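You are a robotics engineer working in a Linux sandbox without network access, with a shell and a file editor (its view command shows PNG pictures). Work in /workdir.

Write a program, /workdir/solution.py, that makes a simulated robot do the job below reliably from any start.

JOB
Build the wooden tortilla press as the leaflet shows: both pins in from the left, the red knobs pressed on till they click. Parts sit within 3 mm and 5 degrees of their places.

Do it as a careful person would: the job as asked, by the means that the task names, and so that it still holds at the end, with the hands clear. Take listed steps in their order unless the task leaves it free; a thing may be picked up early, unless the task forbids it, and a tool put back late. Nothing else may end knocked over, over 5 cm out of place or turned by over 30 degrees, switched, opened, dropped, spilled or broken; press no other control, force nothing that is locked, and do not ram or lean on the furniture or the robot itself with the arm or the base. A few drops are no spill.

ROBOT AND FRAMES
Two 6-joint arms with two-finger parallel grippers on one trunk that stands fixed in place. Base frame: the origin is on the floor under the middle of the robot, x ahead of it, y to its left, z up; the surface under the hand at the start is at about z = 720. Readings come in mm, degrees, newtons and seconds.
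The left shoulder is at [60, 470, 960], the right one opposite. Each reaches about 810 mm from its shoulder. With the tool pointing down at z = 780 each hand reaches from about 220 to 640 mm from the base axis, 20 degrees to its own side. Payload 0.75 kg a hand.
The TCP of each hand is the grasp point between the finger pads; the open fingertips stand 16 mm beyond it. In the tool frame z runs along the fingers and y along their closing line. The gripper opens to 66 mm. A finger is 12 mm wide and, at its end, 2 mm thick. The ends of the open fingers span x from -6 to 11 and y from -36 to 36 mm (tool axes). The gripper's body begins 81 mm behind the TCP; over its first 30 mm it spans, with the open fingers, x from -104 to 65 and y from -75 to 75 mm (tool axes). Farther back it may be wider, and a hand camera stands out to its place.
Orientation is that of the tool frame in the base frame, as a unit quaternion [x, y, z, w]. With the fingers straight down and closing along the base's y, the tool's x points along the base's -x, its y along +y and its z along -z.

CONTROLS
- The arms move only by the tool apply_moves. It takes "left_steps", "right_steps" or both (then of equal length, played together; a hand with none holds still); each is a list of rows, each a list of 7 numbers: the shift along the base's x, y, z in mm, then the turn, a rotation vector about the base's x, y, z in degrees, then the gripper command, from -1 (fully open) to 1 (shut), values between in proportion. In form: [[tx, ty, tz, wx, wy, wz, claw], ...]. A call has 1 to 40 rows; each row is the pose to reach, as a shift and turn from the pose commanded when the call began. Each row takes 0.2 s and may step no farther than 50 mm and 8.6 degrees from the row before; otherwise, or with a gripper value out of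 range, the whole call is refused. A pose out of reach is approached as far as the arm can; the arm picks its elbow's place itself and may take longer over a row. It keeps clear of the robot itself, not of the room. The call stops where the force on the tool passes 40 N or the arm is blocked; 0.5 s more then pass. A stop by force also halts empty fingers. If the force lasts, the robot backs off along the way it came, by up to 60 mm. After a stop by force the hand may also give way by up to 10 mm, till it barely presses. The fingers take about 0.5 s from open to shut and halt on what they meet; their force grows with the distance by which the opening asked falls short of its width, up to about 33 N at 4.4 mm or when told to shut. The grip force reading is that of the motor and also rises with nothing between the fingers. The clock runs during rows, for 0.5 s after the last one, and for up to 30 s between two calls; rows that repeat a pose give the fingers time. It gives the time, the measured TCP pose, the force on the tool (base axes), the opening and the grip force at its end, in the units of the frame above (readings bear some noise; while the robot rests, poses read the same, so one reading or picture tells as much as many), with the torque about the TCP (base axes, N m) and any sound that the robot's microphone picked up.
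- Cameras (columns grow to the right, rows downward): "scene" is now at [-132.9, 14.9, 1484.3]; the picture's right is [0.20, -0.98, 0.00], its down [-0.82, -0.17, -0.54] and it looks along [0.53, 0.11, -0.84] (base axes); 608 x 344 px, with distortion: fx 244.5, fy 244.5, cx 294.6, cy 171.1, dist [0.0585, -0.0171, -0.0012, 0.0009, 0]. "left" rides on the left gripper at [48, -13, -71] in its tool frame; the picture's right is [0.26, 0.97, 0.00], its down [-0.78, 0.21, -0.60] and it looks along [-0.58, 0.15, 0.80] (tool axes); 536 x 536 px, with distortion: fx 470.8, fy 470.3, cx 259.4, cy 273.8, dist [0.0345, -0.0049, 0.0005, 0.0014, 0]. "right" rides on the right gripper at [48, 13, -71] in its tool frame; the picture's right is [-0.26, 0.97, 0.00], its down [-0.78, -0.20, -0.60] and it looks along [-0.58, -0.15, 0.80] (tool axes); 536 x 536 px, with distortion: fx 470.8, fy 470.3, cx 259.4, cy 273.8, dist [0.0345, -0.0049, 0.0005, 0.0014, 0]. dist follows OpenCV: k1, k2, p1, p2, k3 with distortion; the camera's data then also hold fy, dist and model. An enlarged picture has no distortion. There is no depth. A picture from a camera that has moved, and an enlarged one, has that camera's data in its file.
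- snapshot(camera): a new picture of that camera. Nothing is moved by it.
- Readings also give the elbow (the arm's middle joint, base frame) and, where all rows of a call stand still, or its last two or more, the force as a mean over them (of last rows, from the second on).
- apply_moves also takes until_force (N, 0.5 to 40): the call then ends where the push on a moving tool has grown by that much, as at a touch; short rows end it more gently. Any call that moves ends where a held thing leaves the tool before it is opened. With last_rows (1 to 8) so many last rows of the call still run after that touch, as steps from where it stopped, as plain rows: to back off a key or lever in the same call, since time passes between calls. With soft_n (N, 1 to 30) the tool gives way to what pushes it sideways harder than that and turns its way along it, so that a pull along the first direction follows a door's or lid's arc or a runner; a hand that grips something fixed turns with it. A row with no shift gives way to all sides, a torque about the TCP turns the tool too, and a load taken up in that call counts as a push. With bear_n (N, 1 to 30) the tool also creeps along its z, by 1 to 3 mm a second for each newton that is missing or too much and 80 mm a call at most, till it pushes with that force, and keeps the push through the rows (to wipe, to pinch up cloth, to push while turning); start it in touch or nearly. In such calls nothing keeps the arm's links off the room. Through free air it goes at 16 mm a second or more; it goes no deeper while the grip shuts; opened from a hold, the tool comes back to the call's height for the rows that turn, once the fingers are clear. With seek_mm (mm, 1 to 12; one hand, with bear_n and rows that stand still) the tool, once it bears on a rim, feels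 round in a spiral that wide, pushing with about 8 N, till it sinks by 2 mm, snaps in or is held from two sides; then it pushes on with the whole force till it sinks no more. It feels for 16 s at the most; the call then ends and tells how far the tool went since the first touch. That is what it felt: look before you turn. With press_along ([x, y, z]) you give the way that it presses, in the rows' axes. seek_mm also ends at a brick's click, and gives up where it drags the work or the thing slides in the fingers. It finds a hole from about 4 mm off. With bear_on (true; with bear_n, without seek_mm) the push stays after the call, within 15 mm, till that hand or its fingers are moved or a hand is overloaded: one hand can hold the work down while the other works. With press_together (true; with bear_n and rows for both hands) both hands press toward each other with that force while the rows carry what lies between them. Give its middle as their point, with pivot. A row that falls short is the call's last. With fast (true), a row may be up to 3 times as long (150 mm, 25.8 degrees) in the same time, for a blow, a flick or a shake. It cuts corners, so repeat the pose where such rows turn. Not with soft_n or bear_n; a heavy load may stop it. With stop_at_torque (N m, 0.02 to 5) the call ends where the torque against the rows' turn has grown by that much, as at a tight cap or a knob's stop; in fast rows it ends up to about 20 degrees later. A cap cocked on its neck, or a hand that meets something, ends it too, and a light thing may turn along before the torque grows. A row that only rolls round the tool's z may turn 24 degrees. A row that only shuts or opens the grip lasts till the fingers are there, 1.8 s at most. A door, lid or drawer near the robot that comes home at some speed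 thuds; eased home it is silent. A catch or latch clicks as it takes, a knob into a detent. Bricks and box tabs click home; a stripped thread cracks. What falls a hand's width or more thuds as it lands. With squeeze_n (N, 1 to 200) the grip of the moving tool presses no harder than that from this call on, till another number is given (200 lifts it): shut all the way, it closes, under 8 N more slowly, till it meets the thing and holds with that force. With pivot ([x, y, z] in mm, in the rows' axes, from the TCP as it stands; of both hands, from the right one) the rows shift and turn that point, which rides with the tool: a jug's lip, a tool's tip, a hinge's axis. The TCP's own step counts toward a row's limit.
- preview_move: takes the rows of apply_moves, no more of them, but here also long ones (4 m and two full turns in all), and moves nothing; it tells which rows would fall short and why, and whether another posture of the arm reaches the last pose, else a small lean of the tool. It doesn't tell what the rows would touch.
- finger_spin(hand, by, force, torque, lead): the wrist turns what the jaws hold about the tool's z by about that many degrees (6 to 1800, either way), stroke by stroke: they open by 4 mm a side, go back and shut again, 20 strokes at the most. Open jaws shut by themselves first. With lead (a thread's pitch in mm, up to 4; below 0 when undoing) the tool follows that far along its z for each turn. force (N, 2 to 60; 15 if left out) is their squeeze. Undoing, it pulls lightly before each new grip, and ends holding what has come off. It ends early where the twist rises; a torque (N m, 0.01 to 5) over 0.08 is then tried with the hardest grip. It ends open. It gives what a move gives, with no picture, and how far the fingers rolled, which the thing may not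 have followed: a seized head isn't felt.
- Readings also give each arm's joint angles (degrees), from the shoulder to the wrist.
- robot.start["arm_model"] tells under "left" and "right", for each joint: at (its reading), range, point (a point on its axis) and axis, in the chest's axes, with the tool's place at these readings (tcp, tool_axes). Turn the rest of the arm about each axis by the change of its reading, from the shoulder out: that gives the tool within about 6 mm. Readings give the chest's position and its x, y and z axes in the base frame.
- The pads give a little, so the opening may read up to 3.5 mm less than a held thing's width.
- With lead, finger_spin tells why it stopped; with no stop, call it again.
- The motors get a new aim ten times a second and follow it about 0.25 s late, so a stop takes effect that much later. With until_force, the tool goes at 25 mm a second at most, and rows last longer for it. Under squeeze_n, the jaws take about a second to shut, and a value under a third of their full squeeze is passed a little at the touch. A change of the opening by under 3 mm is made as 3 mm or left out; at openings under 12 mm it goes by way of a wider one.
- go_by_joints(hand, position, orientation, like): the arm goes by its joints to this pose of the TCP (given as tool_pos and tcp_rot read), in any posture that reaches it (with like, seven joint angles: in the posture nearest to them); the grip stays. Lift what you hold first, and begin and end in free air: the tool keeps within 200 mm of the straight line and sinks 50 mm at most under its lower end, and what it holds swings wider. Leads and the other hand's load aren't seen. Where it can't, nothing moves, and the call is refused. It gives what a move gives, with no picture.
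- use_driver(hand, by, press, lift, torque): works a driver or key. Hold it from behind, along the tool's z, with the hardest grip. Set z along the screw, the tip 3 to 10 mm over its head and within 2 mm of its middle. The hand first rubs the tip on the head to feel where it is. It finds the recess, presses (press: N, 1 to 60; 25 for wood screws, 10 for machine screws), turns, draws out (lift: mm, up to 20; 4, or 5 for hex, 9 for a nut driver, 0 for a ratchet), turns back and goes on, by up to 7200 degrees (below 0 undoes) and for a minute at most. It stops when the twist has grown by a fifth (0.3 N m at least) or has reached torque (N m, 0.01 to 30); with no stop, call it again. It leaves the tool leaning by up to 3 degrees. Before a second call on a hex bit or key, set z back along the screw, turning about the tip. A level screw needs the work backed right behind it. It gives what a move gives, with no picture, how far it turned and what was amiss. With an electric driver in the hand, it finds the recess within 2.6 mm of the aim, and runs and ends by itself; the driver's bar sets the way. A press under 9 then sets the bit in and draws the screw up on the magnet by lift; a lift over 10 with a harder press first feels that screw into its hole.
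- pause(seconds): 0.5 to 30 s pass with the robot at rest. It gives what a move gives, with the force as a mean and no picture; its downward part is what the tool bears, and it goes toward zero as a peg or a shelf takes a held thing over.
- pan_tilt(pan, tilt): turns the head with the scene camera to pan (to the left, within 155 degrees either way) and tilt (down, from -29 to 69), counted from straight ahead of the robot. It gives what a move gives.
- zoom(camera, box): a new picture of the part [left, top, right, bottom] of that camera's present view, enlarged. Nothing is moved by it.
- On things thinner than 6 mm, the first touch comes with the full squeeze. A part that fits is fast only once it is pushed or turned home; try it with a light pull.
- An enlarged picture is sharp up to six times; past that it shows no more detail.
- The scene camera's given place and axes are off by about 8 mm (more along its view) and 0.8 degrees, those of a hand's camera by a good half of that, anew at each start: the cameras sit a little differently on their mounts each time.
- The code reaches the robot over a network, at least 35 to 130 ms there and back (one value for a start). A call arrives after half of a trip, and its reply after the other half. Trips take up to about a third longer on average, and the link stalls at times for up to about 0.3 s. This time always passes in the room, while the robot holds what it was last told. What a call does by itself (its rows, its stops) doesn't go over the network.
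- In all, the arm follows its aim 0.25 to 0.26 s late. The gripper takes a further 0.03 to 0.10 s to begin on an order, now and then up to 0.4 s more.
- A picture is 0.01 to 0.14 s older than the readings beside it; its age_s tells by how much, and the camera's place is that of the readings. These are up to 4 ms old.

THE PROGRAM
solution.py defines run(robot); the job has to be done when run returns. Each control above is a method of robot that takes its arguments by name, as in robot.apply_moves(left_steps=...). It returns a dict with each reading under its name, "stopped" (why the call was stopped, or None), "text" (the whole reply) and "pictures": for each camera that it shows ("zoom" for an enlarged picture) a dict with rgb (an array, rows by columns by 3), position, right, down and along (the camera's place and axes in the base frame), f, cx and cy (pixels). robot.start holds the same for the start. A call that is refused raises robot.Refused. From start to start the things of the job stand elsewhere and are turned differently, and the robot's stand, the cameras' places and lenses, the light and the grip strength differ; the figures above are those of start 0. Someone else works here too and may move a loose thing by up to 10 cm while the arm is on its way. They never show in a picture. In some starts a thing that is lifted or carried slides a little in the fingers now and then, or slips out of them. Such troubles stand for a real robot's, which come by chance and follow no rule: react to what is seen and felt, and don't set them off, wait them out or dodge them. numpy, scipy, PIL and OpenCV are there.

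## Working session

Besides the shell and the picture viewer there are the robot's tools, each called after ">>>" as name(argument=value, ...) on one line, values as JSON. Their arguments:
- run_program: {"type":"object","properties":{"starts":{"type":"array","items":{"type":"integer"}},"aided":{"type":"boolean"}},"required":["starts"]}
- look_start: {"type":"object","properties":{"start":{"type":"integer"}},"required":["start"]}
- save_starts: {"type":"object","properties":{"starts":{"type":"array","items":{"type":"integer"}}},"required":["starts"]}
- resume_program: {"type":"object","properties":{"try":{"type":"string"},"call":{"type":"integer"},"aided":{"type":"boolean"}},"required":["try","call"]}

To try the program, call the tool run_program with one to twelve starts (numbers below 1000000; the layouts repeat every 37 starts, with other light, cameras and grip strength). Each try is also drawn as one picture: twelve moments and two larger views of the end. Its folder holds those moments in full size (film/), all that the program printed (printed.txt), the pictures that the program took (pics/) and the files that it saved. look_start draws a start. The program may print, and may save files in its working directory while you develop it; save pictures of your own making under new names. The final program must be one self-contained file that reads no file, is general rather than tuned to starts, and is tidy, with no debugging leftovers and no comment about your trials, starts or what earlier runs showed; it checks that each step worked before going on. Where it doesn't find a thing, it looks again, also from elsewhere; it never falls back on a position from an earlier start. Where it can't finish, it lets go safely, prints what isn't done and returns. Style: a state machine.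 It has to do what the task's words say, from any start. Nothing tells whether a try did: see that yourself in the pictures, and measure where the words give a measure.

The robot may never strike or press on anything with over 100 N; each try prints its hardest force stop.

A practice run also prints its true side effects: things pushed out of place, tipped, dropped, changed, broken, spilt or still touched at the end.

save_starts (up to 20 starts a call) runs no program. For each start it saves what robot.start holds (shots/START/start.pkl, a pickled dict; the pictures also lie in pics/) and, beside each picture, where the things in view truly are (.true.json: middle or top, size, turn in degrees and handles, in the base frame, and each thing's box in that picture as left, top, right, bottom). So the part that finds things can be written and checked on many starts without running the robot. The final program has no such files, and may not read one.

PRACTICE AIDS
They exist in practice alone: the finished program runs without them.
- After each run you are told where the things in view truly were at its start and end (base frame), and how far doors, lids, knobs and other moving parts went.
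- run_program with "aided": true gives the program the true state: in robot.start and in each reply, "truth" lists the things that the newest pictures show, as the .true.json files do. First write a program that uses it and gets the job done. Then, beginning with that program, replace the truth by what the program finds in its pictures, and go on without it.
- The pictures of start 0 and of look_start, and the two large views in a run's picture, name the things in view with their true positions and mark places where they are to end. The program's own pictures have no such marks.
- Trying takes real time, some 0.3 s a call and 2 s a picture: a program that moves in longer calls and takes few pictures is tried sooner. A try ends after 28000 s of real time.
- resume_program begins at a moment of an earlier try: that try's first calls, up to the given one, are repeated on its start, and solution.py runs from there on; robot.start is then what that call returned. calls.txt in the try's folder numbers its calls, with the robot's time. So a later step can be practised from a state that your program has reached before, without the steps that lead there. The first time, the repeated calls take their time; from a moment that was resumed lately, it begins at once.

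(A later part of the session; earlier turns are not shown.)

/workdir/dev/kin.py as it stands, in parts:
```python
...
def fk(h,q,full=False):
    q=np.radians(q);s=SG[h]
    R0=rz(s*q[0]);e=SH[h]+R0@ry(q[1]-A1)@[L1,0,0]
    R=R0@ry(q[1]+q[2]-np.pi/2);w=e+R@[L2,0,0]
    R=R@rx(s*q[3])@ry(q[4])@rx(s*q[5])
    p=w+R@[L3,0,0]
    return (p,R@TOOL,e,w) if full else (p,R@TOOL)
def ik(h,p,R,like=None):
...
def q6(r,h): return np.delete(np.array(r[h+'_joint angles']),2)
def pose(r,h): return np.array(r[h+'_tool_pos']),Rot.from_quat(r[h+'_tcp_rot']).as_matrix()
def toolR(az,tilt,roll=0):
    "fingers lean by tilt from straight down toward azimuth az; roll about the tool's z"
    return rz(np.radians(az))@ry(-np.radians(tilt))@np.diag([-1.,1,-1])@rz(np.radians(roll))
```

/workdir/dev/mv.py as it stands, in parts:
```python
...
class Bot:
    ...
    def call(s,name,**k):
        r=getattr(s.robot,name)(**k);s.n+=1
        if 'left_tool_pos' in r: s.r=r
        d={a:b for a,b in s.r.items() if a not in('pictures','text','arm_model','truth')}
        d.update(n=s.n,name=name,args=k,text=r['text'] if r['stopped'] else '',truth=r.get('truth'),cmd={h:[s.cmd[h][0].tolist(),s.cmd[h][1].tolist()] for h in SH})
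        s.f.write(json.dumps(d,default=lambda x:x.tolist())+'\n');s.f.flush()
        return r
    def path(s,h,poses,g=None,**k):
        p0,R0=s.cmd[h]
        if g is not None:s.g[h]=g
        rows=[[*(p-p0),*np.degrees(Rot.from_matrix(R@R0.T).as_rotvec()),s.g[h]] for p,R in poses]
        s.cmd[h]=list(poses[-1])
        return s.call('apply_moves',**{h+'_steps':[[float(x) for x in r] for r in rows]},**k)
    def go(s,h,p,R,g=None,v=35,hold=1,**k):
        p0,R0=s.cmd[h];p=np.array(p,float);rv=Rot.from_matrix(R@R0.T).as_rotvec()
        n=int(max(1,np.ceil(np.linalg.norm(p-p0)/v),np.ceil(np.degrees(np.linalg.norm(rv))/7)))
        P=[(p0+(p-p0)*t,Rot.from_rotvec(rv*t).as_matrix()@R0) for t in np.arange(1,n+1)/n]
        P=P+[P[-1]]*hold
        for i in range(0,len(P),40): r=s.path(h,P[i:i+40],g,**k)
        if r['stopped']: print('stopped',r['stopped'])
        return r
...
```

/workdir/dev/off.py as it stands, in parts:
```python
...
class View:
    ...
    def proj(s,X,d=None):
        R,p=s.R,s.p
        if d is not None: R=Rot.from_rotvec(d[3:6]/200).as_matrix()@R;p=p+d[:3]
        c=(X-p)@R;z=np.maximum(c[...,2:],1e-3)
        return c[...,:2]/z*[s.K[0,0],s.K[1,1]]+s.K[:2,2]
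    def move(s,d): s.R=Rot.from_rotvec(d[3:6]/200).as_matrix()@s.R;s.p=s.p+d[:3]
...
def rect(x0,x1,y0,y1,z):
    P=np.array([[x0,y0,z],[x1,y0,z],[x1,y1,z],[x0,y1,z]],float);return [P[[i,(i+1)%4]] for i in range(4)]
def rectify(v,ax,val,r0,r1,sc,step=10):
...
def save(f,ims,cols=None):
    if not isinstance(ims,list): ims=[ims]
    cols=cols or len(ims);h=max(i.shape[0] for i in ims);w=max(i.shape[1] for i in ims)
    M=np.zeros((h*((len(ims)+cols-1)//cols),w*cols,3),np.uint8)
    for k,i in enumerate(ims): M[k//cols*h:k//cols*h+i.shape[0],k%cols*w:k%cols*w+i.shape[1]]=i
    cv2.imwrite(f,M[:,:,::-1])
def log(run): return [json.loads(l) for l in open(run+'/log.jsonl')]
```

View /workdir/m2.png

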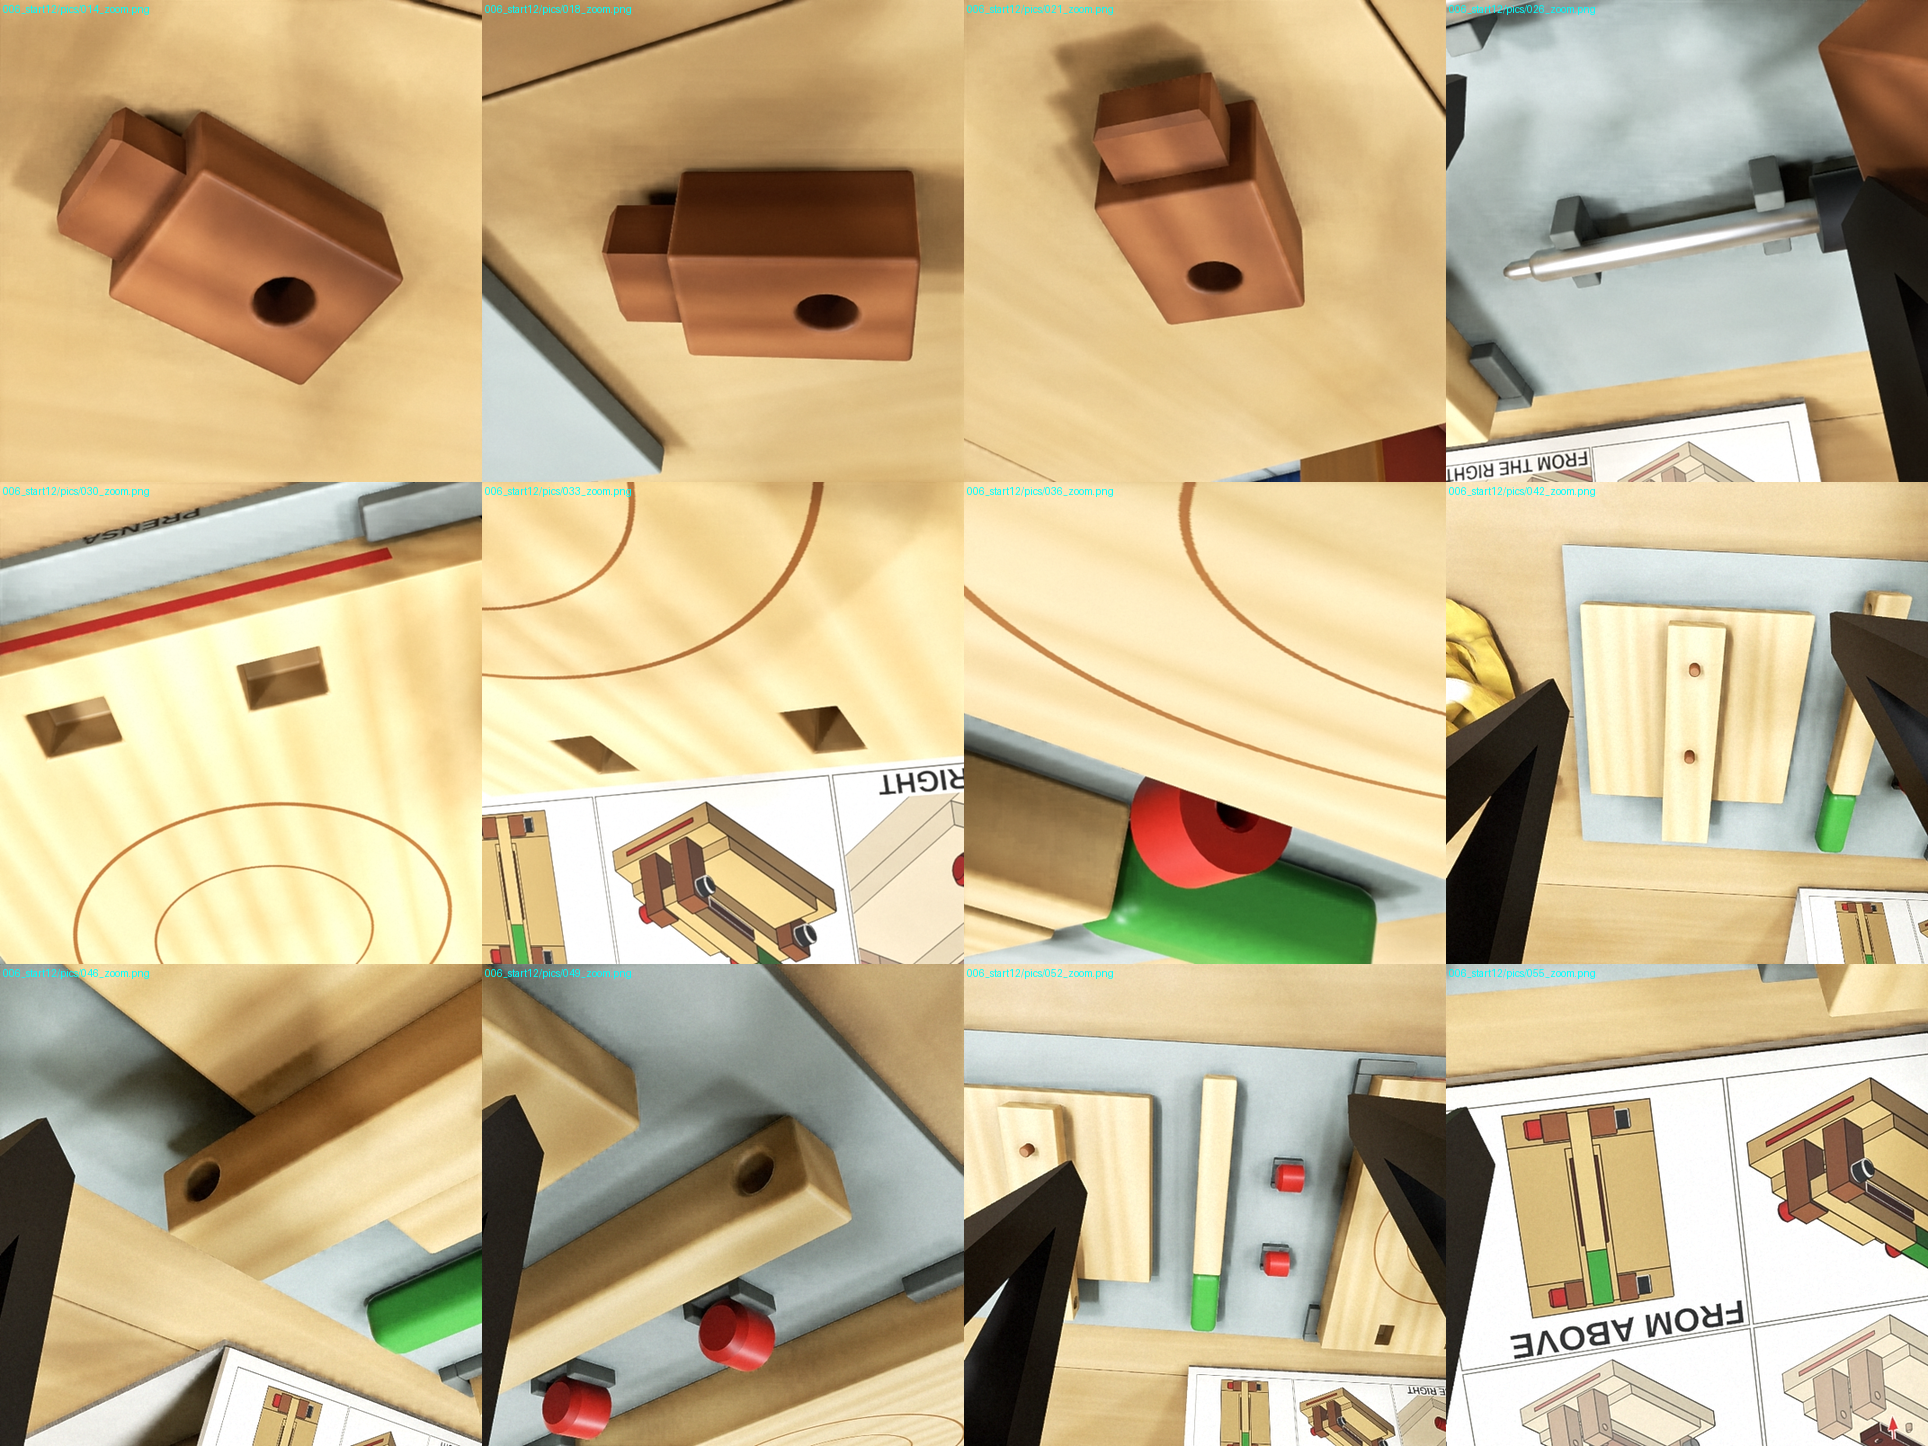

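View /workdir/m3.png

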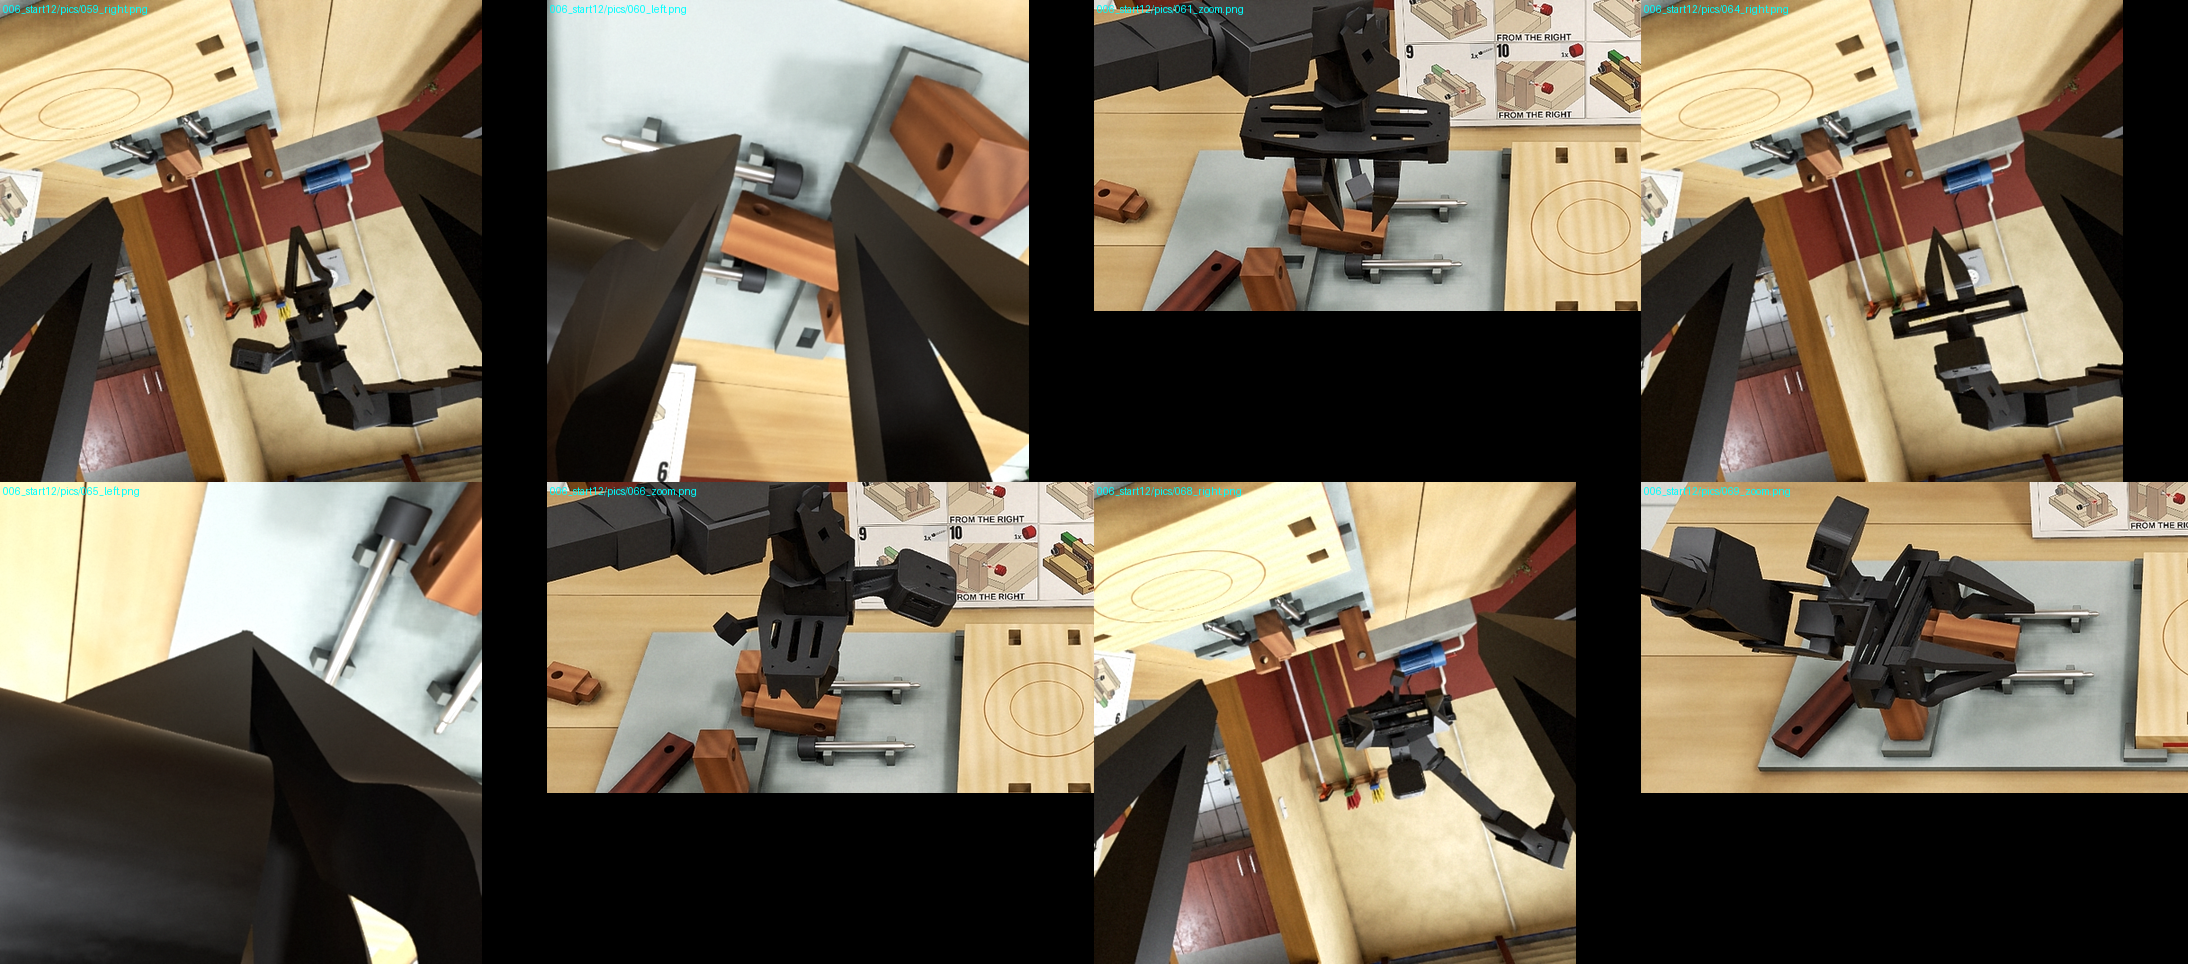

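```bash
cd /workdir; ls runs/006_start12/film; python3 - <<'E'
import sys;sys.path.insert(0,'dev')
from off import *
for d in log('runs/006_start12')[:42]:
    if d['name']=='apply_moves': print(d['n'],d['t'],d['left_tool_pos'],d['left_contact_force'],d.get('sound'),[k for k in d if 'sound' in k or 'hear' in k])
ims=[cv2.resize(cv2.imread(f)[120:240,140:340,::-1],None,fx=2.3,fy=2.3,interpolation=cv2.INTER_CUBIC) for f in sorted(glob.glob('runs/006_start12/film/*'))[:8]]
ims+= [cv2.resize(cv2.imread('runs/006_start12/pics/%s_zoom.png'%k)[:,:,::-1],(276,276)) for k in('020','025','029','032')]
save('m.png',ims,4)
E
```

```text
00_0s.png
01_5s.png
02_6s.png
03_12s.png
04_19s.png
05_24s.png
06_34s.png
07_39s.png
08_45s.png
09_51s.png
10_57s.png
11_61s.png
1 2.4 [352.0, 449.6, 980.4] [13.2, -1.2, 2.4] None []
2 5.2 [351.7, 449.6, 980.2] [10.8, -1.1, 1.2] None []
11 9.7 [535.0, 438.9, 799.3] [-15.0, 0.4, 3.6] None []
14 12.5 [510.9, 490.4, 782.4] [14.8, 1.9, -7.9] None []
17 16.3 [533.4, 390.3, 796.3] [-14.0, 4.1, 3.5] None []
20 18.6 [447.7, 303.4, 908.6] [0.7, 0.5, -8.5] None []
21 21.0 [514.2, 152.7, 809.0] [-9.9, 2.5, 7.4] None []
24 23.8 [367.8, -17.7, 847.2] [-14.9, 24.7, -0.2] None []
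27 26.3 [549.6, 10.8, 795.1] [-19.3, 17.0, 3.9] None []
30 28.6 [494.0, -24.9, 784.6] [-2.1, 2.6, -0.7] None []
33 32.0 [449.9, 297.2, 912.6] [13.7, -7.3, -3.3] None []
34 34.0 [352.5, 449.1, 978.6] [12.2, -1.3, -1.0] None []
35 36.0 [352.2, 449.5, 978.5] [10.8, -1.5, -0.7] None []
37 39.0 [351.8, 449.6, 978.5] [9.5, -1.0, -1.0] None []
40 41.8 [351.5, 449.9, 978.4] [9.2, -1.4, -1.9] None []
```

View /workdir/m.png

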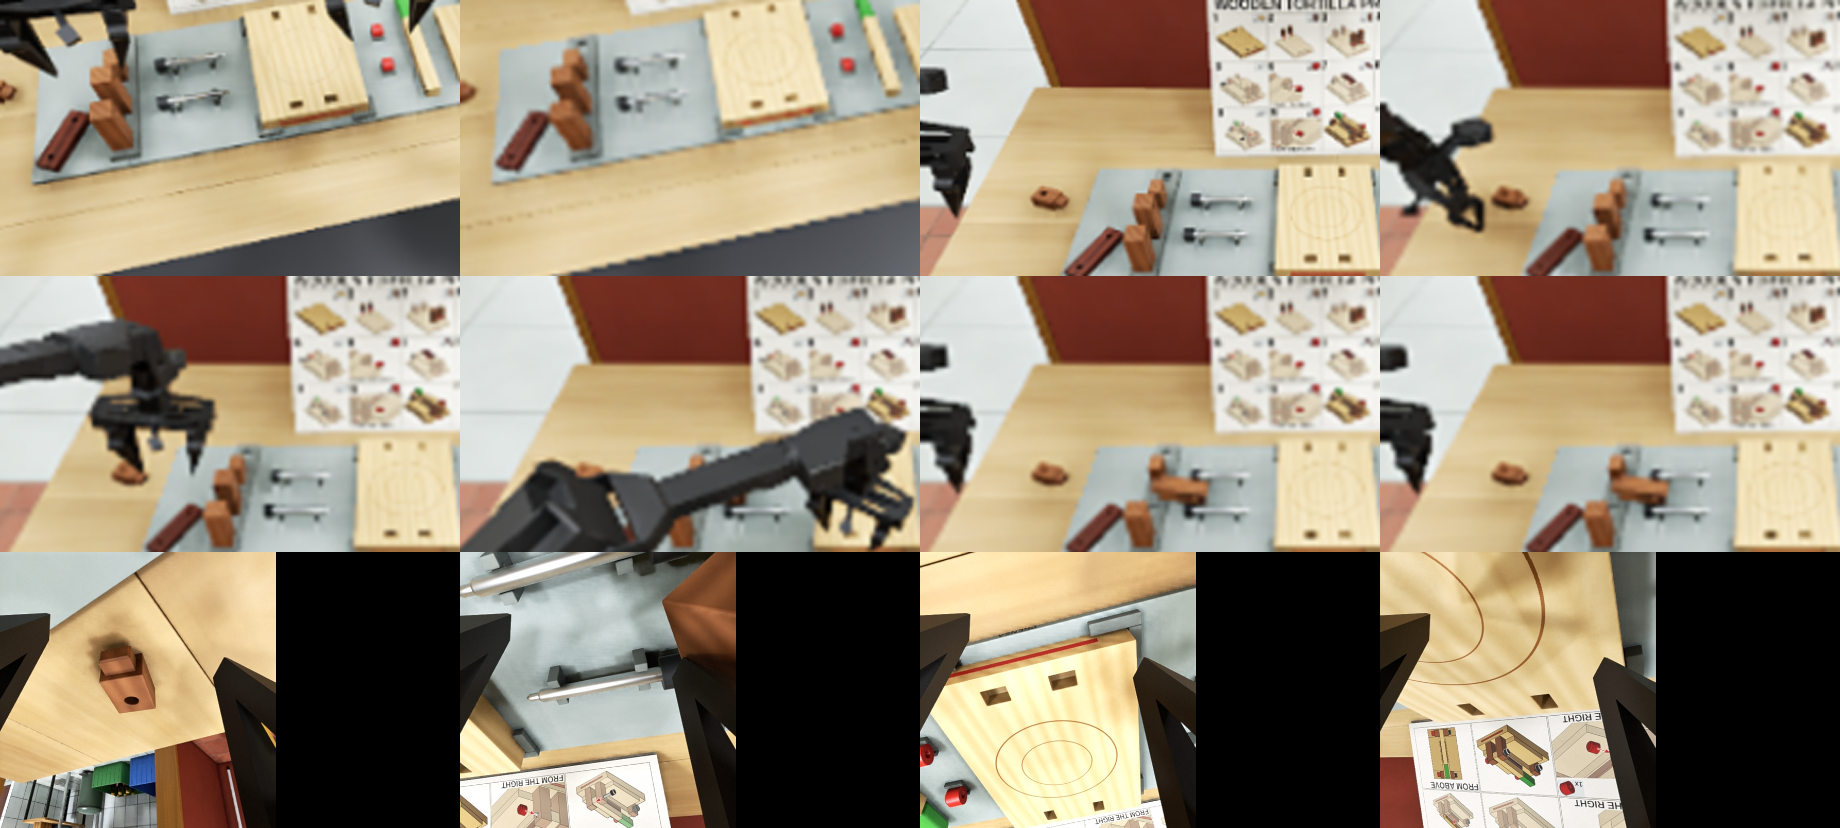

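```bash
cd /workdir; python3 - <<'E'
import sys;sys.path.insert(0,'dev')
from off import *
for run in ('runs/005_start1','runs/006_start12'):
  prev={}
  for d in log(run):
    if d['name']=='apply_moves':
        h='left' if 'left_steps' in d['args'] else 'right'
        q=q6(d,h);qc=ik(h,np.array(d['cmd'][h][0]),np.array(d['cmd'][h][1]),q)
        print(h[0],q,'dir',np.sign(q-prev.get(h,q)).astype(int),'err',qc-q,np.array(d[h+'_tool_pos'])-d['cmd'][h][0]);prev[h]=q
E
```

```text
l [ 22.7   9.5 111.5  -4.5  51.   25.1] dir [0 0 0 0 0 0] err [-0.04 -0.83  0.03 -0.46 -0.34  0.4 ] [-2.2 -0.7 -5.9]
l [35.6 23.1 94.1 -7.8 49.6 30. ] dir [ 1  1 -1 -1 -1  1] err [ 0.41  1.   -1.11 -0.76  0.08  0.8 ] [-3.2  3.7  2.5]
l [48.9 36.6 73.1 -6.8 56.9 26.9] dir [ 1  1 -1  1  1 -1] err [ 0.46  0.58 -0.78 -0.51  0.1   0.72] [0.6 4.  1.2]
l [ 46.5  43.3  71.2 -16.2  33.1  27. ] dir [-1  1 -1 -1 -1  1] err [ 0.19  0.73 -1.51 -1.1   0.54  1.33] [-3.6  3.1 -1.2]
l [ 39.8  46.4  72.9 -12.6  13.2  15.3] dir [-1  1  1  1 -1 -1] err [ 0.25  0.45 -0.16 -4.21 -0.13  4.48] [-0.8 -0.3  3. ]
l [ 20.9  39.   89.8  53.2  31.6 -80.7] dir [-1 -1  1  1  1 -1] err [ 0.28 -2.02  0.3  -0.71 -1.07  0.75] [ -4.9   0.9 -18. ]
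l [32.5 37.  90.2 -6.7 34.1 17.3] dir [ 1 -1  1 -1  1  1] err [ 0.46  0.12 -1.48 -1.01  0.78  1.24] [-4.1  5.1 -5.7]
l [26.2 24.1 92.6 -2.2 44.8  7.2] dir [-1 -1  1  1  1 -1] err [ 0.22 -1.56 -0.18 -0.89  0.4   1.01] [ -1.3   0.5 -14.2]
l [ 8.2 35.2 83.1 -1.1 51.8  8.3] dir [-1  1 -1  1  1  1] err [ 0.01  0.98 -1.4  -0.7   0.43  0.89] [-4.5 -1.2  1.7]
l [ 12.4  -3.5 116.7  -1.8  57.5  13. ] dir [ 1 -1  1 -1  1  1] err [ 0.51 -0.78  0.53 -0.84 -0.17  1.15] [ 1.9  0.4 -2.4]
r [ 21.4  10.5 107.2  -4.   52.5  23.5] dir [0 0 0 0 0 0] err [ 0.1   1.22 -0.03 -0.64 -0.62  0.58] [-1.5  0.8  8.3]
r [35.2 25.4 92.7 -8.1 48.8 29.9] dir [ 1  1 -1 -1 -1  1] err [ 0.07  0.94 -1.33 -0.32  0.17  0.16] [-4.8 -3.2  0.9]
r [ 40.4  36.5  88.9 -15.   32.4  31.7] dir [ 1  1 -1 -1 -1  1] err [ 0.38  0.97 -1.65 -1.09  0.35  0.92] [-3.9 -5.9  0.1]
r [ 37.1  42.   84.8 -35.   18.2  46.8] dir [-1  1 -1 -1 -1  1] err [ 0.15  0.67 -1.26 -1.74  0.38  1.86] [-4.6 -2.7 -1.2]
r [51.3 40.6 73.2 -8.8 50.1 25.9] dir [ 1 -1 -1  1  1 -1] err [ 0.37 -1.12 -1.99 -0.55  0.89  0.5 ] [ -4.5  -8.5 -21.7]
r [ 44.5  44.6  77.3 -24.2  14.2  29.9] dir [-1  1  1 -1 -1  1] err [ 0.08  0.88 -1.29 -2.03  1.24  2.3 ] [-2.9 -0.2  2.6]
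r [  23.5   42.3   91.5   85.6   37.4 -115.4] dir [-1 -1  1  1  1 -1] err [ 0.22 -1.25 -0.07  0.47 -1.   -0.68] [ -5.1  -1.6 -12.6]
r [ 14.8  34.   92.5  44.3  49.9 -93.1] dir [-1 -1  1 -1  1  1] err [ 0.11 -2.27  0.34 -0.23 -1.49 -0.07] [ -6.9  -0.1 -17.2]
r [ 32.5  53.7  45.5 -30.9  83.   96. ] dir [ 1  1 -1 -1  1  1] err [-0.48  1.6  -3.35  0.77  1.56 -0.52] [-4.4  0.4  0. ]
r [ -2.3  31.6  95.1  39.   46.6 -87.9] dir [-1 -1  1  1 -1 -1] err [ 0.2   0.53 -0.49 -0.43 -1.47 -0.02] [-5.6  1.5  2.3]
r [ 18.9  28.4 103.4 -24.   22.4  38.8] dir [ 1 -1  1 -1 -1  1] err [ 0.38 -0.16 -1.55 -0.72  0.86  0.98] [-7.3 -4.4 -9.3]
r [ 12.8  -3.5 117.   -2.1  57.6  13.6] dir [-1 -1  1  1  1 -1] err [ 0.11 -0.78  0.23 -0.54 -0.27  0.55] [ 0.   0.8 -3.6]
l [  3.6  -9.8 116.4   0.6  74.2   3.4] dir [0 0 0 0 0 0] err [ 0.35 -0.81  0.89 -0.6  -0.89  0.55] [ 2.  -0.4  0.4]
r [  3.9  -9.9 116.2   0.7  74.5   3.6] dir [0 0 0 0 0 0] err [ 0.05 -0.71  1.09 -0.7  -1.19  0.35] [1.5 2.4 2.3]
l [ 3.5 36.5 87.2  0.7 56.3  3.1] dir [-1  1 -1  1 -1 -1] err [ 0.09  0.98 -1.14 -0.7   0.15  0.49] [-3.91 -1.09  2.96]
l [ -7.9  31.6 102.4  19.   40.1 -62. ] dir [-1 -1  1  1 -1 -1] err [ 0.3  -1.73  0.57 -1.04 -1.79  1.12] [ -6.03  -2.09 -11.26]
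l [ 14.7  33.3  95.8 -18.3  43.3  66.8] dir [ 1  1 -1 -1  1  1] err [-0.07  1.06 -1.48  0.58  0.59 -0.14] [-4.19  1.41  2.64]
l [23.1 18.4 94.6  0.4 68.6 23.4] dir [ 1 -1 -1  1  1 -1] err [ 0.45 -1.12 -0.56 -0.4   0.08  0.15] [ -2.3   3.4 -11.4]
l [34.8 42.9 73.6  0.4 52.7  4. ] dir [ 1  1 -1  0 -1 -1] err [-0.22  0.96 -0.12 -1.4   0.    1.11] [-1.75 -6.37  8.35]
l [57.7 54.6 42.8  0.2 82.6 27.3] dir [ 1  1 -1 -1  1  1] err [ 0.24  1.29 -2.4  -0.2   1.12  0.64] [-0.03  3.84  0.8 ]
l [43.6 59.3 48.8 -1.8 42.7  4.4] dir [-1  1  1 -1 -1 -1] err [ 0.1   0.53 -1.24 -0.93 -0.01  0.81] [-3.01  2.65 -1.56]
l [ 44.2  57.   57.3  25.1  37.7 -41.8] dir [ 1 -1  1  1 -1 -1] err [ 0.78 -0.85 -0.51 -1.37 -0.63  1.55] [ -0.27   7.61 -12.53]
l [23.7 18.6 93.5  0.4 68.9 23.3] dir [-1 -1  1 -1  1  1] err [-0.15 -1.32  0.54 -0.4  -0.22  0.25] [-0.1 -2.8 -7.4]
l [  3.7  -9.8 116.7   0.5  73.5   3.6] dir [-1 -1  1  1  1 -1] err [ 0.25 -0.81  0.59 -0.5  -0.19  0.35] [ 2.5 -0.9 -1.4]
r [14.9 11.2 92.4  0.3 86.6 -4.8] dir [ 1  1 -1 -1  1 -1] err [ 0.76  0.42  0.02 -1.05 -0.66  0.58] [-1.79 -1.96  3.25]
r [ -5.5  37.4  83.6  23.8  58.1 -88.1] dir [-1  1 -1  1 -1 -1] err [ 0.01 -0.04  0.53 -0.16 -2.43 -0.36] [-5.14  2.23  1.84]
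r [ 15.   17.8 125.5  34.2  31.8 -83.5] dir [ 1 -1  1  1 -1  1] err [ 0.8  -0.58  0.51  0.39 -2.55 -0.02] [-4.34 -2.27 -2.06]
r [32.1 19.9 79.4  2.8 90.2 12. ] dir [ 1  1 -1 -1  1  1] err [ 0.4   0.69 -0.4  -0.65 -0.02  0.32] [-1.28 -1.6   3.45]
r [ 31.7  40.2  82.4 -14.4  24.1  22.6] dir [-1  1  1 -1 -1  1] err [ 0.07  0.72 -1.19 -2.1   0.24  2.19] [-5.11 -0.52  0.03]
l [41.4 28.  80.4  0.2 71.4 41.4] dir [ 1  1 -1 -1 -1  1] err [ 0.23  0.84 -0.91 -0.2   0.27  0.23] [-1.1  2.7  2.9]
r [   8.8   23.   115.9   69.6   60.7 -128.8] dir [-1 -1  1  1  1 -1] err [ 0.11 -1.75  1.    0.8  -1.49 -1.09] [-1.9  0.5 -6.6]
l [ 41.1  29.   78.9   1.4  73.1 -49.2] dir [-1  1 -1  1  1 -1] err [ 0.53 -0.16  0.59 -1.4  -1.43  0.83] [-1.8  0.8  1.8]
l [  18.5   37.5  112.3  105.3   81.3 -150.5] dir [-1  1  1  1  1 -1] err [-0.02  0.29  0.2   0.89 -0.34 -1.08] [-2.1 -0.7  2.7]
```

```bash
cd /workdir/dev; cat > e3.py <<'E'
def run(robot):
    b=Bot(robot);h='left'
    b.cmd[h][1]=toolR(0,0)
    b.go(h,[560,200,880],toolR(-30,30),hold=3)
    q0=ik(h,*b.cmd[h])
    def step(d,n=1): b.path(h,[fk(h,q0+np.array(d))]*n)
    sc=np.array([.4,1,1,1,1,1])
    for k in list(range(0,10))+list(range(10,-14,-1))+list(range(-14,1)): step(sc*k*.25)
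    for i in range(4): b.call('pause',seconds=1)
    for A in (3,2,3):
        step(sc*5*(1 if A==3 else -1),3)
        b.path(h,[fk(h,q0+sc*A*(1-i/14)*(-1)**i) for i in range(15)])
        b.call('pause',seconds=1)
    for A in (2,-2):
        step(sc*5*np.sign(A),3)
        b.path(h,[fk(h,q0+sc*A*(1-(i//2)/8)*(-1)**(i//2)) for i in range(18)])
        b.call('pause',seconds=1)
    step(sc*5,3)
    for i in range(3): b.call('pause',seconds=1)
    for i in range(3): b.call('pause',seconds=5)
E
cat kin.py mv.py e3.py > ../solution.py
```

```text
(no output)
```

>>> run_program(starts=[2])

```text
start 2: the program crashed; ended at 47 s after 55 calls; force stops 0; side effects: none; picture: runs/007_start2/film.png
truly, at the start (base frame, mm): hinge block middle [649.0, 407.0, 749.0], turned -74.0 degrees; hinge block middle [569.0, 255.0, 758.0], turned -90.0 degrees; lever post middle [501.0, 255.0, 776.0], turned -90.0 degrees; lever post middle [435.0, 255.0, 776.0], turned -90.0 degrees; press lid middle [535.0, -370.0, 753.0], turned -90.0 degrees; pressure bar middle [459.0, 342.0, 736.0], turned 126.0 degrees; press lever middle [536.0, -235.0, 741.0], turned -90.0 degrees; steel pin middle [575.0, 144.0, 745.0], turned -2.0 degrees; steel pin middle [495.0, 144.0, 745.0], turned -2.0 degrees; red knob middle [575.0, -176.0, 743.0], turned -94.0 degrees; red knob middle [495.0, -176.0, 743.0], turned -93.0 degrees; press base middle [535.0, -40.0, 743.0], turned -90.0 degrees; tortilla press board middle [535.0, -40.0, 733.0], turned -90.0 degrees
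truly, at the end (base frame, mm): hinge block middle [649.0, 407.0, 749.0], turned -74.0 degrees; hinge block middle [569.0, 255.0, 758.0], turned -90.0 degrees; lever post middle [501.0, 255.0, 776.0], turned -90.0 degrees; lever post middle [435.0, 255.0, 776.0], turned -90.0 degrees; press lid middle [535.0, -370.0, 753.0], turned -90.0 degrees; pressure bar middle [459.0, 342.0, 736.0], turned 126.0 degrees; press lever middle [536.0, -235.0, 741.0], turned -90.0 degrees; steel pin middle [575.0, 144.0, 745.0], turned -2.0 degrees; steel pin middle [495.0, 144.0, 745.0], turned -2.0 degrees; red knob middle [575.0, -176.0, 743.0], turned -94.0 degrees; red knob middle [495.0, -176.0, 743.0], turned -93.0 degrees; tortilla press board middle [535.0, -40.0, 733.0], turned -90.0 degrees; press base middle [535.0, -40.0, 743.0], turned -90.0 degrees; tortilla press leaflet middle [807.0, -19.0, 853.0], turned -94.0 degrees
Traceback (most recent call last):
  File "solution.py", line 94, in run
    step(sc*5*(1 if A==3 else -1),3)
    ~~~~^^^^^^^^^^^^^^^^^^^^^^^^^^^^
  File "solution.py", line 89, in step
    def step(d,n=1): b.path(h,[fk(h,q0+np.array(d))]*n)
                     ~~~~~~^^^^^^^^^^^^^^^^^^^^^^^^^^^^
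  File "solution.py", line 53, in path
    return s.call('apply_moves',**{h+'_steps':[[float(x) for x in r] for r in rows]},**k)
           ~~~~~~^^^^^^^^^^^^^^^^^^^^^^^^^^^^^^^^^^^^^^^^^^^^^^^^^^^^^^^^^^^^^^^^^^^^^^^^
  File "solution.py", line 42, in call
    r=getattr(s.robot,name)(**k);s.n+=1
Refused: row 1 steps farther than a row can; nothing moved
```

```bash
cd /workdir; python3 - <<'E'
import sys;sys.path.insert(0,'dev')
from off import *
h='left'
def qread(d):
    q=q6(d,h);P,R=pose(d,h)
    def f(x):
        p,r=fk(h,x);return np.r_[(x-q)/.04,(p-P)/.1,np.degrees(Rot.from_matrix(r@R.T).as_rotvec())/.05]
    return least_squares(f,q).x
L=log(sorted(glob.glob('runs/*'))[-1]);q0=ik(h,np.array(L[0]['cmd'][h][0]),np.array(L[0]['cmd'][h][1]));print(q0)
for d in L:
    q=qread(d);qc=ik(h,np.array(d['cmd'][h][0]),np.array(d['cmd'][h][1]),q)
    print(d['n'],d['t'],d['name'][:2],'%.2f'%(qc-q0)[1],q-q0,d[h+'_contact_force'],d[h+'_moment'])
E
```

```text
[28.02 30.   87.18  1.82 32.84 -3.25]
1 2.8 ap 0.00 [-0.28 -0.53  0.63  0.56  0.55 -0.75] [-10.5, 4.5, 2.9] [0.24, 0.34, 0.0]
2 3.5 ap 0.00 [-0.28 -0.52  0.62  0.56  0.54 -0.75] [-9.7, 4.1, 3.5] [0.25, 0.33, -0.06]
3 4.3 ap 0.25 [-0.24 -0.27  0.6   1.1   0.65 -0.94] [-9.1, 4.3, 2.5] [-0.1, -0.33, -0.03]
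4 5.1 ap 0.50 [-0.15 -0.18  0.63  0.55  0.67  0.15] [2.1, 0.0, 4.8] [-0.19, -0.21, 0.05]
5 5.8 ap 0.75 [-0.03  0.23  0.66  0.98  1.37  0.24] [-1.4, 0.9, 3.4] [-0.11, -0.38, -0.02]
6 6.7 ap 1.00 [0.03 0.33 1.11 1.81 1.32 0.05] [1.8, -1.2, 6.3] [-0.01, -0.03, -0.02]
7 7.5 ap 1.25 [0.17 0.65 1.18 1.69 1.61 0.48] [3.1, -2.1, 3.4] [0.0, -0.15, -0.04]
8 8.3 ap 1.50 [0.29 0.79 1.54 1.79 1.74 0.47] [3.9, -1.8, 5.4] [0.08, -0.06, -0.09]
9 9.1 ap 1.75 [0.37 1.08 1.67 2.16 2.3  1.03] [-0.6, 1.3, 3.7] [-0.23, -0.31, 0.06]
10 9.8 ap 2.00 [0.53 1.25 2.04 2.21 2.33 1.15] [3.6, -0.7, 5.6] [0.05, -0.13, 0.01]
11 10.6 ap 2.25 [0.79 1.77 2.1  2.31 2.83 1.86] [0.8, 1.3, 4.6] [-0.01, -0.25, -0.09]
12 11.4 ap 2.50 [0.81 1.81 2.72 2.88 2.85 2.03] [5.2, -2.0, 5.5] [0.26, 0.32, -0.11]
13 12.2 ap 2.25 [0.82 1.83 2.79 3.01 2.74 1.35] [3.1, -3.0, 3.1] [0.21, 0.34, -0.1]
14 12.9 ap 2.00 [0.83 1.86 2.75 2.51 2.76 1.45] [-14.3, 9.0, -0.3] [-0.15, -0.2, 0.02]
15 13.7 ap 1.75 [0.78 1.87 2.59 2.3  2.52 1.47] [-11.0, 5.8, 0.0] [0.12, 0.32, 0.05]
16 14.6 ap 1.50 [0.67 1.89 2.22 1.78 2.46 1.15] [-8.9, 4.1, -1.3] [0.24, 0.36, -0.06]
17 15.3 ap 1.25 [0.39 1.86 1.91 2.11 2.24 0.57] [-9.2, 4.4, -1.9] [0.14, 0.35, -0.02]
18 16.1 ap 1.00 [0.4  1.88 1.73 1.39 2.09 0.54] [-8.5, 3.5, -2.8] [0.09, 0.36, 0.04]
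19 16.9 ap 0.75 [0.35 1.88 1.5  1.3  1.45 0.29] [-4.4, 2.5, -3.7] [0.19, 0.29, -0.02]
20 17.6 ap 0.50 [0.21 1.87 0.99 0.88 1.44 0.25] [-5.6, 2.8, -5.6] [-0.11, -0.1, 0.04]
21 18.4 ap 0.25 [ 0.09  1.82  0.97  0.99  0.94 -0.64] [-1.8, 0.1, -5.8] [0.23, 0.34, -0.03]
22 19.2 ap 0.00 [-0.07  1.83  0.7   1.07  0.93 -0.86] [-2.3, 0.1, -8.0] [0.06, 0.31, 0.07]
23 20.0 ap -0.25 [-0.09  1.68  0.5   0.39  0.64 -0.83] [-1.5, 0.0, -7.9] [0.15, 0.41, 0.0]
24 20.7 ap -0.50 [-0.08  1.35  0.11 -0.17  0.56 -0.83] [-1.3, 0.4, -9.2] [0.04, 0.25, -0.02]
25 21.5 ap -0.75 [-0.15  1.2  -0.15 -0.61  0.43 -0.81] [-1.0, 0.1, -8.3] [0.14, 0.4, 0.02]
26 22.3 ap -1.00 [-0.39  0.88 -0.29 -0.38 -0.07 -1.3 ] [-2.1, 0.0, -8.6] [0.06, 0.15, 0.03]
27 23.0 ap -1.25 [-0.52  0.61 -0.62 -0.44 -0.26 -2.07] [-2.6, 0.2, -9.3] [0.07, 0.03, 0.02]
28 23.8 ap -1.50 [-0.64  0.37 -0.78 -0.69 -0.45 -2.22] [-1.3, 0.4, -8.3] [0.08, 0.31, 0.04]
29 24.6 ap -1.75 [-0.72  0.13 -0.96 -1.2  -0.84 -2.24] [2.9, -1.6, -7.8] [0.09, 0.38, 0.04]
30 25.3 ap -2.00 [-0.83 -0.15 -1.32 -1.6  -1.17 -2.43] [4.5, -2.6, -6.4] [0.14, 0.35, -0.04]
31 26.1 ap -2.25 [-0.94 -0.23 -1.8  -1.53 -1.25 -2.85] [-1.2, -0.1, -8.4] [-0.03, -0.04, -0.01]
32 26.9 ap -2.50 [-0.96 -0.39 -2.09 -1.83 -1.35 -2.92] [-1.1, -0.5, -7.6] [0.09, 0.39, 0.05]
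33 27.6 ap -2.75 [-1.07 -0.67 -2.25 -2.21 -1.65 -3.14] [-1.6, 0.5, -7.9] [0.13, 0.4, 0.04]
34 28.4 ap -3.00 [-1.21 -0.88 -2.61 -1.92 -1.78 -4.12] [-1.4, 0.5, -8.7] [0.13, 0.2, -0.02]
35 29.2 ap -3.25 [-1.32 -1.23 -2.82 -2.21 -2.07 -4.23] [3.8, -2.8, -6.4] [0.09, 0.38, 0.03]
36 29.9 ap -3.50 [-1.37 -1.54 -2.96 -2.58 -2.37 -4.33] [1.0, -1.1, -7.2] [0.11, 0.42, 0.05]
37 30.8 ap -3.25 [-1.39 -1.59 -2.98 -2.44 -2.56 -4.06] [2.9, -2.2, -6.6] [-0.2, -0.27, 0.0]
38 31.6 ap -3.00 [-1.39 -1.61 -2.98 -2.14 -2.43 -4.26] [9.1, -5.5, -2.6] [0.07, 0.02, -0.04]
39 32.4 ap -2.75 [-1.2  -1.63 -2.98 -2.38 -1.83 -3.23] [5.6, -2.3, -1.7] [-0.01, 0.02, -0.01]
40 33.1 ap -2.50 [-1.17 -1.67 -2.86 -2.11 -1.76 -3.17] [12.9, -5.4, 1.0] [0.04, -0.14, -0.04]
41 33.9 ap -2.25 [-1.17 -1.67 -2.4  -1.39 -1.76 -3.44] [10.6, -5.2, 1.3] [0.06, 0.08, -0.02]
42 34.8 ap -2.00 [-1.05 -1.69 -2.23 -1.39 -1.53 -2.92] [9.4, -5.2, 2.7] [0.06, -0.04, -0.03]
43 35.5 ap -1.75 [-0.93 -1.67 -2.02 -1.12 -1.37 -2.76] [7.3, -3.2, 2.6] [-0.07, -0.3, -0.09]
44 36.3 ap -1.50 [-0.86 -1.69 -1.75 -0.9  -1.04 -2.23] [4.8, -1.6, 2.6] [-0.08, -0.35, -0.05]
45 37.1 ap -1.25 [-0.79 -1.64 -1.56 -0.8  -0.65 -2.14] [1.8, 0.4, 4.4] [-0.1, -0.35, -0.05]
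46 37.9 ap -1.00 [-0.6  -1.48 -1.36 -0.68 -0.51 -1.92] [3.1, -0.9, 4.7] [-0.07, -0.37, -0.07]
47 38.9 ap -0.75 [-0.57 -1.28 -0.92  0.01 -0.28 -1.64] [1.5, 0.2, 4.0] [-0.19, -0.3, -0.02]
48 39.6 ap -0.50 [-0.5  -1.02 -0.78 -0.02 -0.12 -1.53] [3.0, -1.4, 5.1] [-0.03, -0.31, -0.05]
49 40.4 ap -0.25 [-0.37 -0.8  -0.73 -0.04  0.53 -0.76] [1.0, -0.1, 3.5] [-0.15, -0.35, -0.06]
50 41.2 ap 0.00 [-0.22 -0.66 -0.32  0.02  0.6  -0.63] [1.1, -0.2, 4.0] [-0.08, -0.36, -0.05]
51 42.7 pa 0.00 [-0.18 -0.58 -0.25  0.49  0.75 -0.72] [1.7, -0.5, 4.5] [0.03, 0.0, -0.02]
52 44.3 pa 0.00 [-0.2  -0.51 -0.2   0.6   0.73 -0.74] [0.2, -0.6, 4.5] [0.0, -0.06, -0.03]
53 45.8 pa 0.00 [-0.21 -0.48 -0.17  0.6   0.75 -0.74] [0.0, 0.8, 4.0] [0.0, -0.08, 0.02]
54 47.4 pa 0.00 [-0.2  -0.47 -0.11  0.6   0.72 -0.74] [-0.2, 1.2, 4.4] [0.03, -0.01, -0.02]
```

```bash
cd /workdir/dev; cat > meas.py <<'E'
from off import *
def sample(E,step=3):
    P=[];T=[]
    for e in E:
        L=np.linalg.norm(e[1]-e[0]);n=max(1,int(L/step));t=(np.arange(n)+.5)/n
        P.append(e[0]+t[:,None]*(e[1]-e[0]));T.append(np.tile((e[1]-e[0])/L,(n,1)))
    return np.vstack(P),np.vstack(T)
def hidden(p,P,boxes):
    out=np.zeros(len(P),bool);d=p-P
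    for lo,hi in boxes:
        with np.errstate(all='ignore'):
            a=(np.array(lo)+.15-P)/d;b=(np.array(hi)-.15-P)/d
        out|=np.minimum(np.maximum(a,b).min(1),1)>np.maximum(np.minimum(a,b).max(1),0)
    return out
def setup(v,P,T,boxes):
    uv=v.proj(P);t=v.proj(P+T*.1)-uv;n=np.c_[-t[:,1],t[:,0]];n/=np.linalg.norm(n,axis=1)[:,None]+1e-9
    H,W=v.im.shape[:2];ok=(uv[:,0]>4)&(uv[:,0]<W-4)&(uv[:,1]>4)&(uv[:,1]<H-4)&((P-v.p)@v.R[:,2]>20)&~hidden(v.p,P,boxes)
    return uv,n,ok
def search(v,uv,n,rng):
    s=np.arange(-rng-1,rng+1.01,.5);t=np.c_[n[:,1],-n[:,0]];pr=0
    for k in(-1.5,0,1.5):
        X=(uv[:,None]+s[None,:,None]*n[:,None]+k*t[:,None]).astype(np.float32)
        pr=pr+cv2.remap(v.L,X[...,0],X[...,1],cv2.INTER_LINEAR,borderMode=cv2.BORDER_REPLICATE)/3
    g=np.linalg.norm(pr[:,2:]-pr[:,:-2],axis=2);s=s[1:-1]
    k=np.argmax((g*np.exp(-.5*(s/rng)**2))[:,1:-1],1)+1;i=np.arange(len(k));a,b,c=g[i,k-1],g[i,k],g[i,k+1]
    ok=(b>=a)&(b>=c)&(b>.012)
    return s[k]+.25*(a-c)/np.minimum(a-2*b+c,-1e-9),ok,b
def fitcam(V,P,T,boxes,rngs=(12,8,5,3,2,2),prior=(6,8)):
    for rng in rngs:
        M=[]
        for v in V:
            uv,n,ok=setup(v,P,T,boxes);i=np.where(ok)[0]
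            if not len(i):continue
            d,g,w=search(v,uv[i],n[i],rng);i=i[g];M.append((v,P[i],uv[i]+d[g,None]*n[i],n[i]))
        def f(x): return np.concatenate([((v.proj(p,x)-m)*n).sum(1) for v,p,m,n in M]+[(V[0].p+x[:3]-V[0].p0)/prior[0]*.3,x[3:]/prior[1]*.03])
        r=least_squares(f,np.zeros(6),loss='cauchy',f_scale=rng/4)
        for v in V:v.move(r.x)
    return (abs(r.fun)<1).sum(),len(r.fun),np.median(abs(r.fun))
def coarse(v,P,T,boxes,lim=7):
    uv,n,ok=setup(v,P,T,boxes);P=P[ok][::2];n=n[ok][::2]
    sc=v.K[0,0]/470;L=cv2.GaussianBlur(v.L,(0,0),1.5*sc);gx=cv2.Sobel(L,-1,1,0)/8*sc;gy=cv2.Sobel(L,-1,0,1)/8*sc
    xx,xy,yy=(gx*gx).sum(2),(gx*gy).sum(2),(gy*gy).sum(2);H,W=xx.shape;best=[]
    G=np.radians(np.arange(-lim,lim+.01,.4));a,b=[x.ravel() for x in np.meshgrid(G,G)];c=(P-v.p)@v.R
    for r in np.radians(np.arange(-lim,lim+.01,1)):
        rv=np.c_[a,b,a*0+r];C=np.einsum('pi,hij->hpj',c,Rot.from_rotvec(rv).as_matrix())
        u=np.rint(C[...,0]/C[...,2]*v.K[0,0]+v.K[0,2]).astype(int);w=np.rint(C[...,1]/C[...,2]*v.K[1,1]+v.K[1,2]).astype(int)
        ins=(u>=0)&(u<W)&(w>=0)&(w<H);u=u.clip(0,W-1);w=w.clip(0,H-1)
        e=xx[w,u]*n[:,0]**2+2*xy[w,u]*n[:,0]*n[:,1]+yy[w,u]*n[:,1]**2
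        s=(ins*(e/(xx[w,u]+yy[w,u]+1e-4))**3).sum(1);k=s.argmax();best.append((s[k],rv[k]))
    s,rv=max(best,key=lambda x:x[0]);v.R=v.R@Rot.from_rotvec(rv).as_matrix()
def draw(v,P,T,boxes):
    im=v.im.copy();uv,n,ok=setup(v,P,T,boxes)
    for u in uv[ok]: cv2.circle(im,(int(round(u[0]*16)),int(round(u[1]*16))),12,(0,0,255),-1,cv2.LINE_AA,4)
    return im
E
cd ..; python3 - <<'E'
import sys;sys.path.insert(0,'dev')
from meas import *
import pickle
V=[View('runs/006_start12/pics/%03d_zoom.png'%k) for k in range(6,12)]
O=np.array([535,-40,0.])
for v in V: v.p=v.p-O;v.p0=v.p.copy()
B=[((-135,-430,720),(135,430,729)),((-120,-85,729),(120,85,757))]
E=rect(-135,135,-430,430,729)+rect(-120,120,-85,85,757)
P,T=sample(E)
coarse(V[-1],P,T,B,2);print(fitcam(V[-1:],P,T,B))
for v in V: v.R=V[-1].R.copy();v.p=V[-1].p.copy()
print(fitcam(V,P,T,B,(5,3,2,2)),V[0].p-V[0].p0,np.degrees(Rot.from_matrix(V[0].R@V[0].R0.T).as_rotvec()))
save('m.png',[draw(v,P,T,B) for v in V],3)
save('m2.png',[rectify(V[2],2,757,(-130,130),(-100,100),4),rectify(V[4],2,745,(-130,130),(-430,-230),4)])
E
```

```text
(np.int64(859), 868, np.float64(0.0394471716377021))
(np.int64(2429), 2467, np.float64(0.11354479826787439)) [-4.54 -3.78  4.46] [-0.5  0.6 -0.3]
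```

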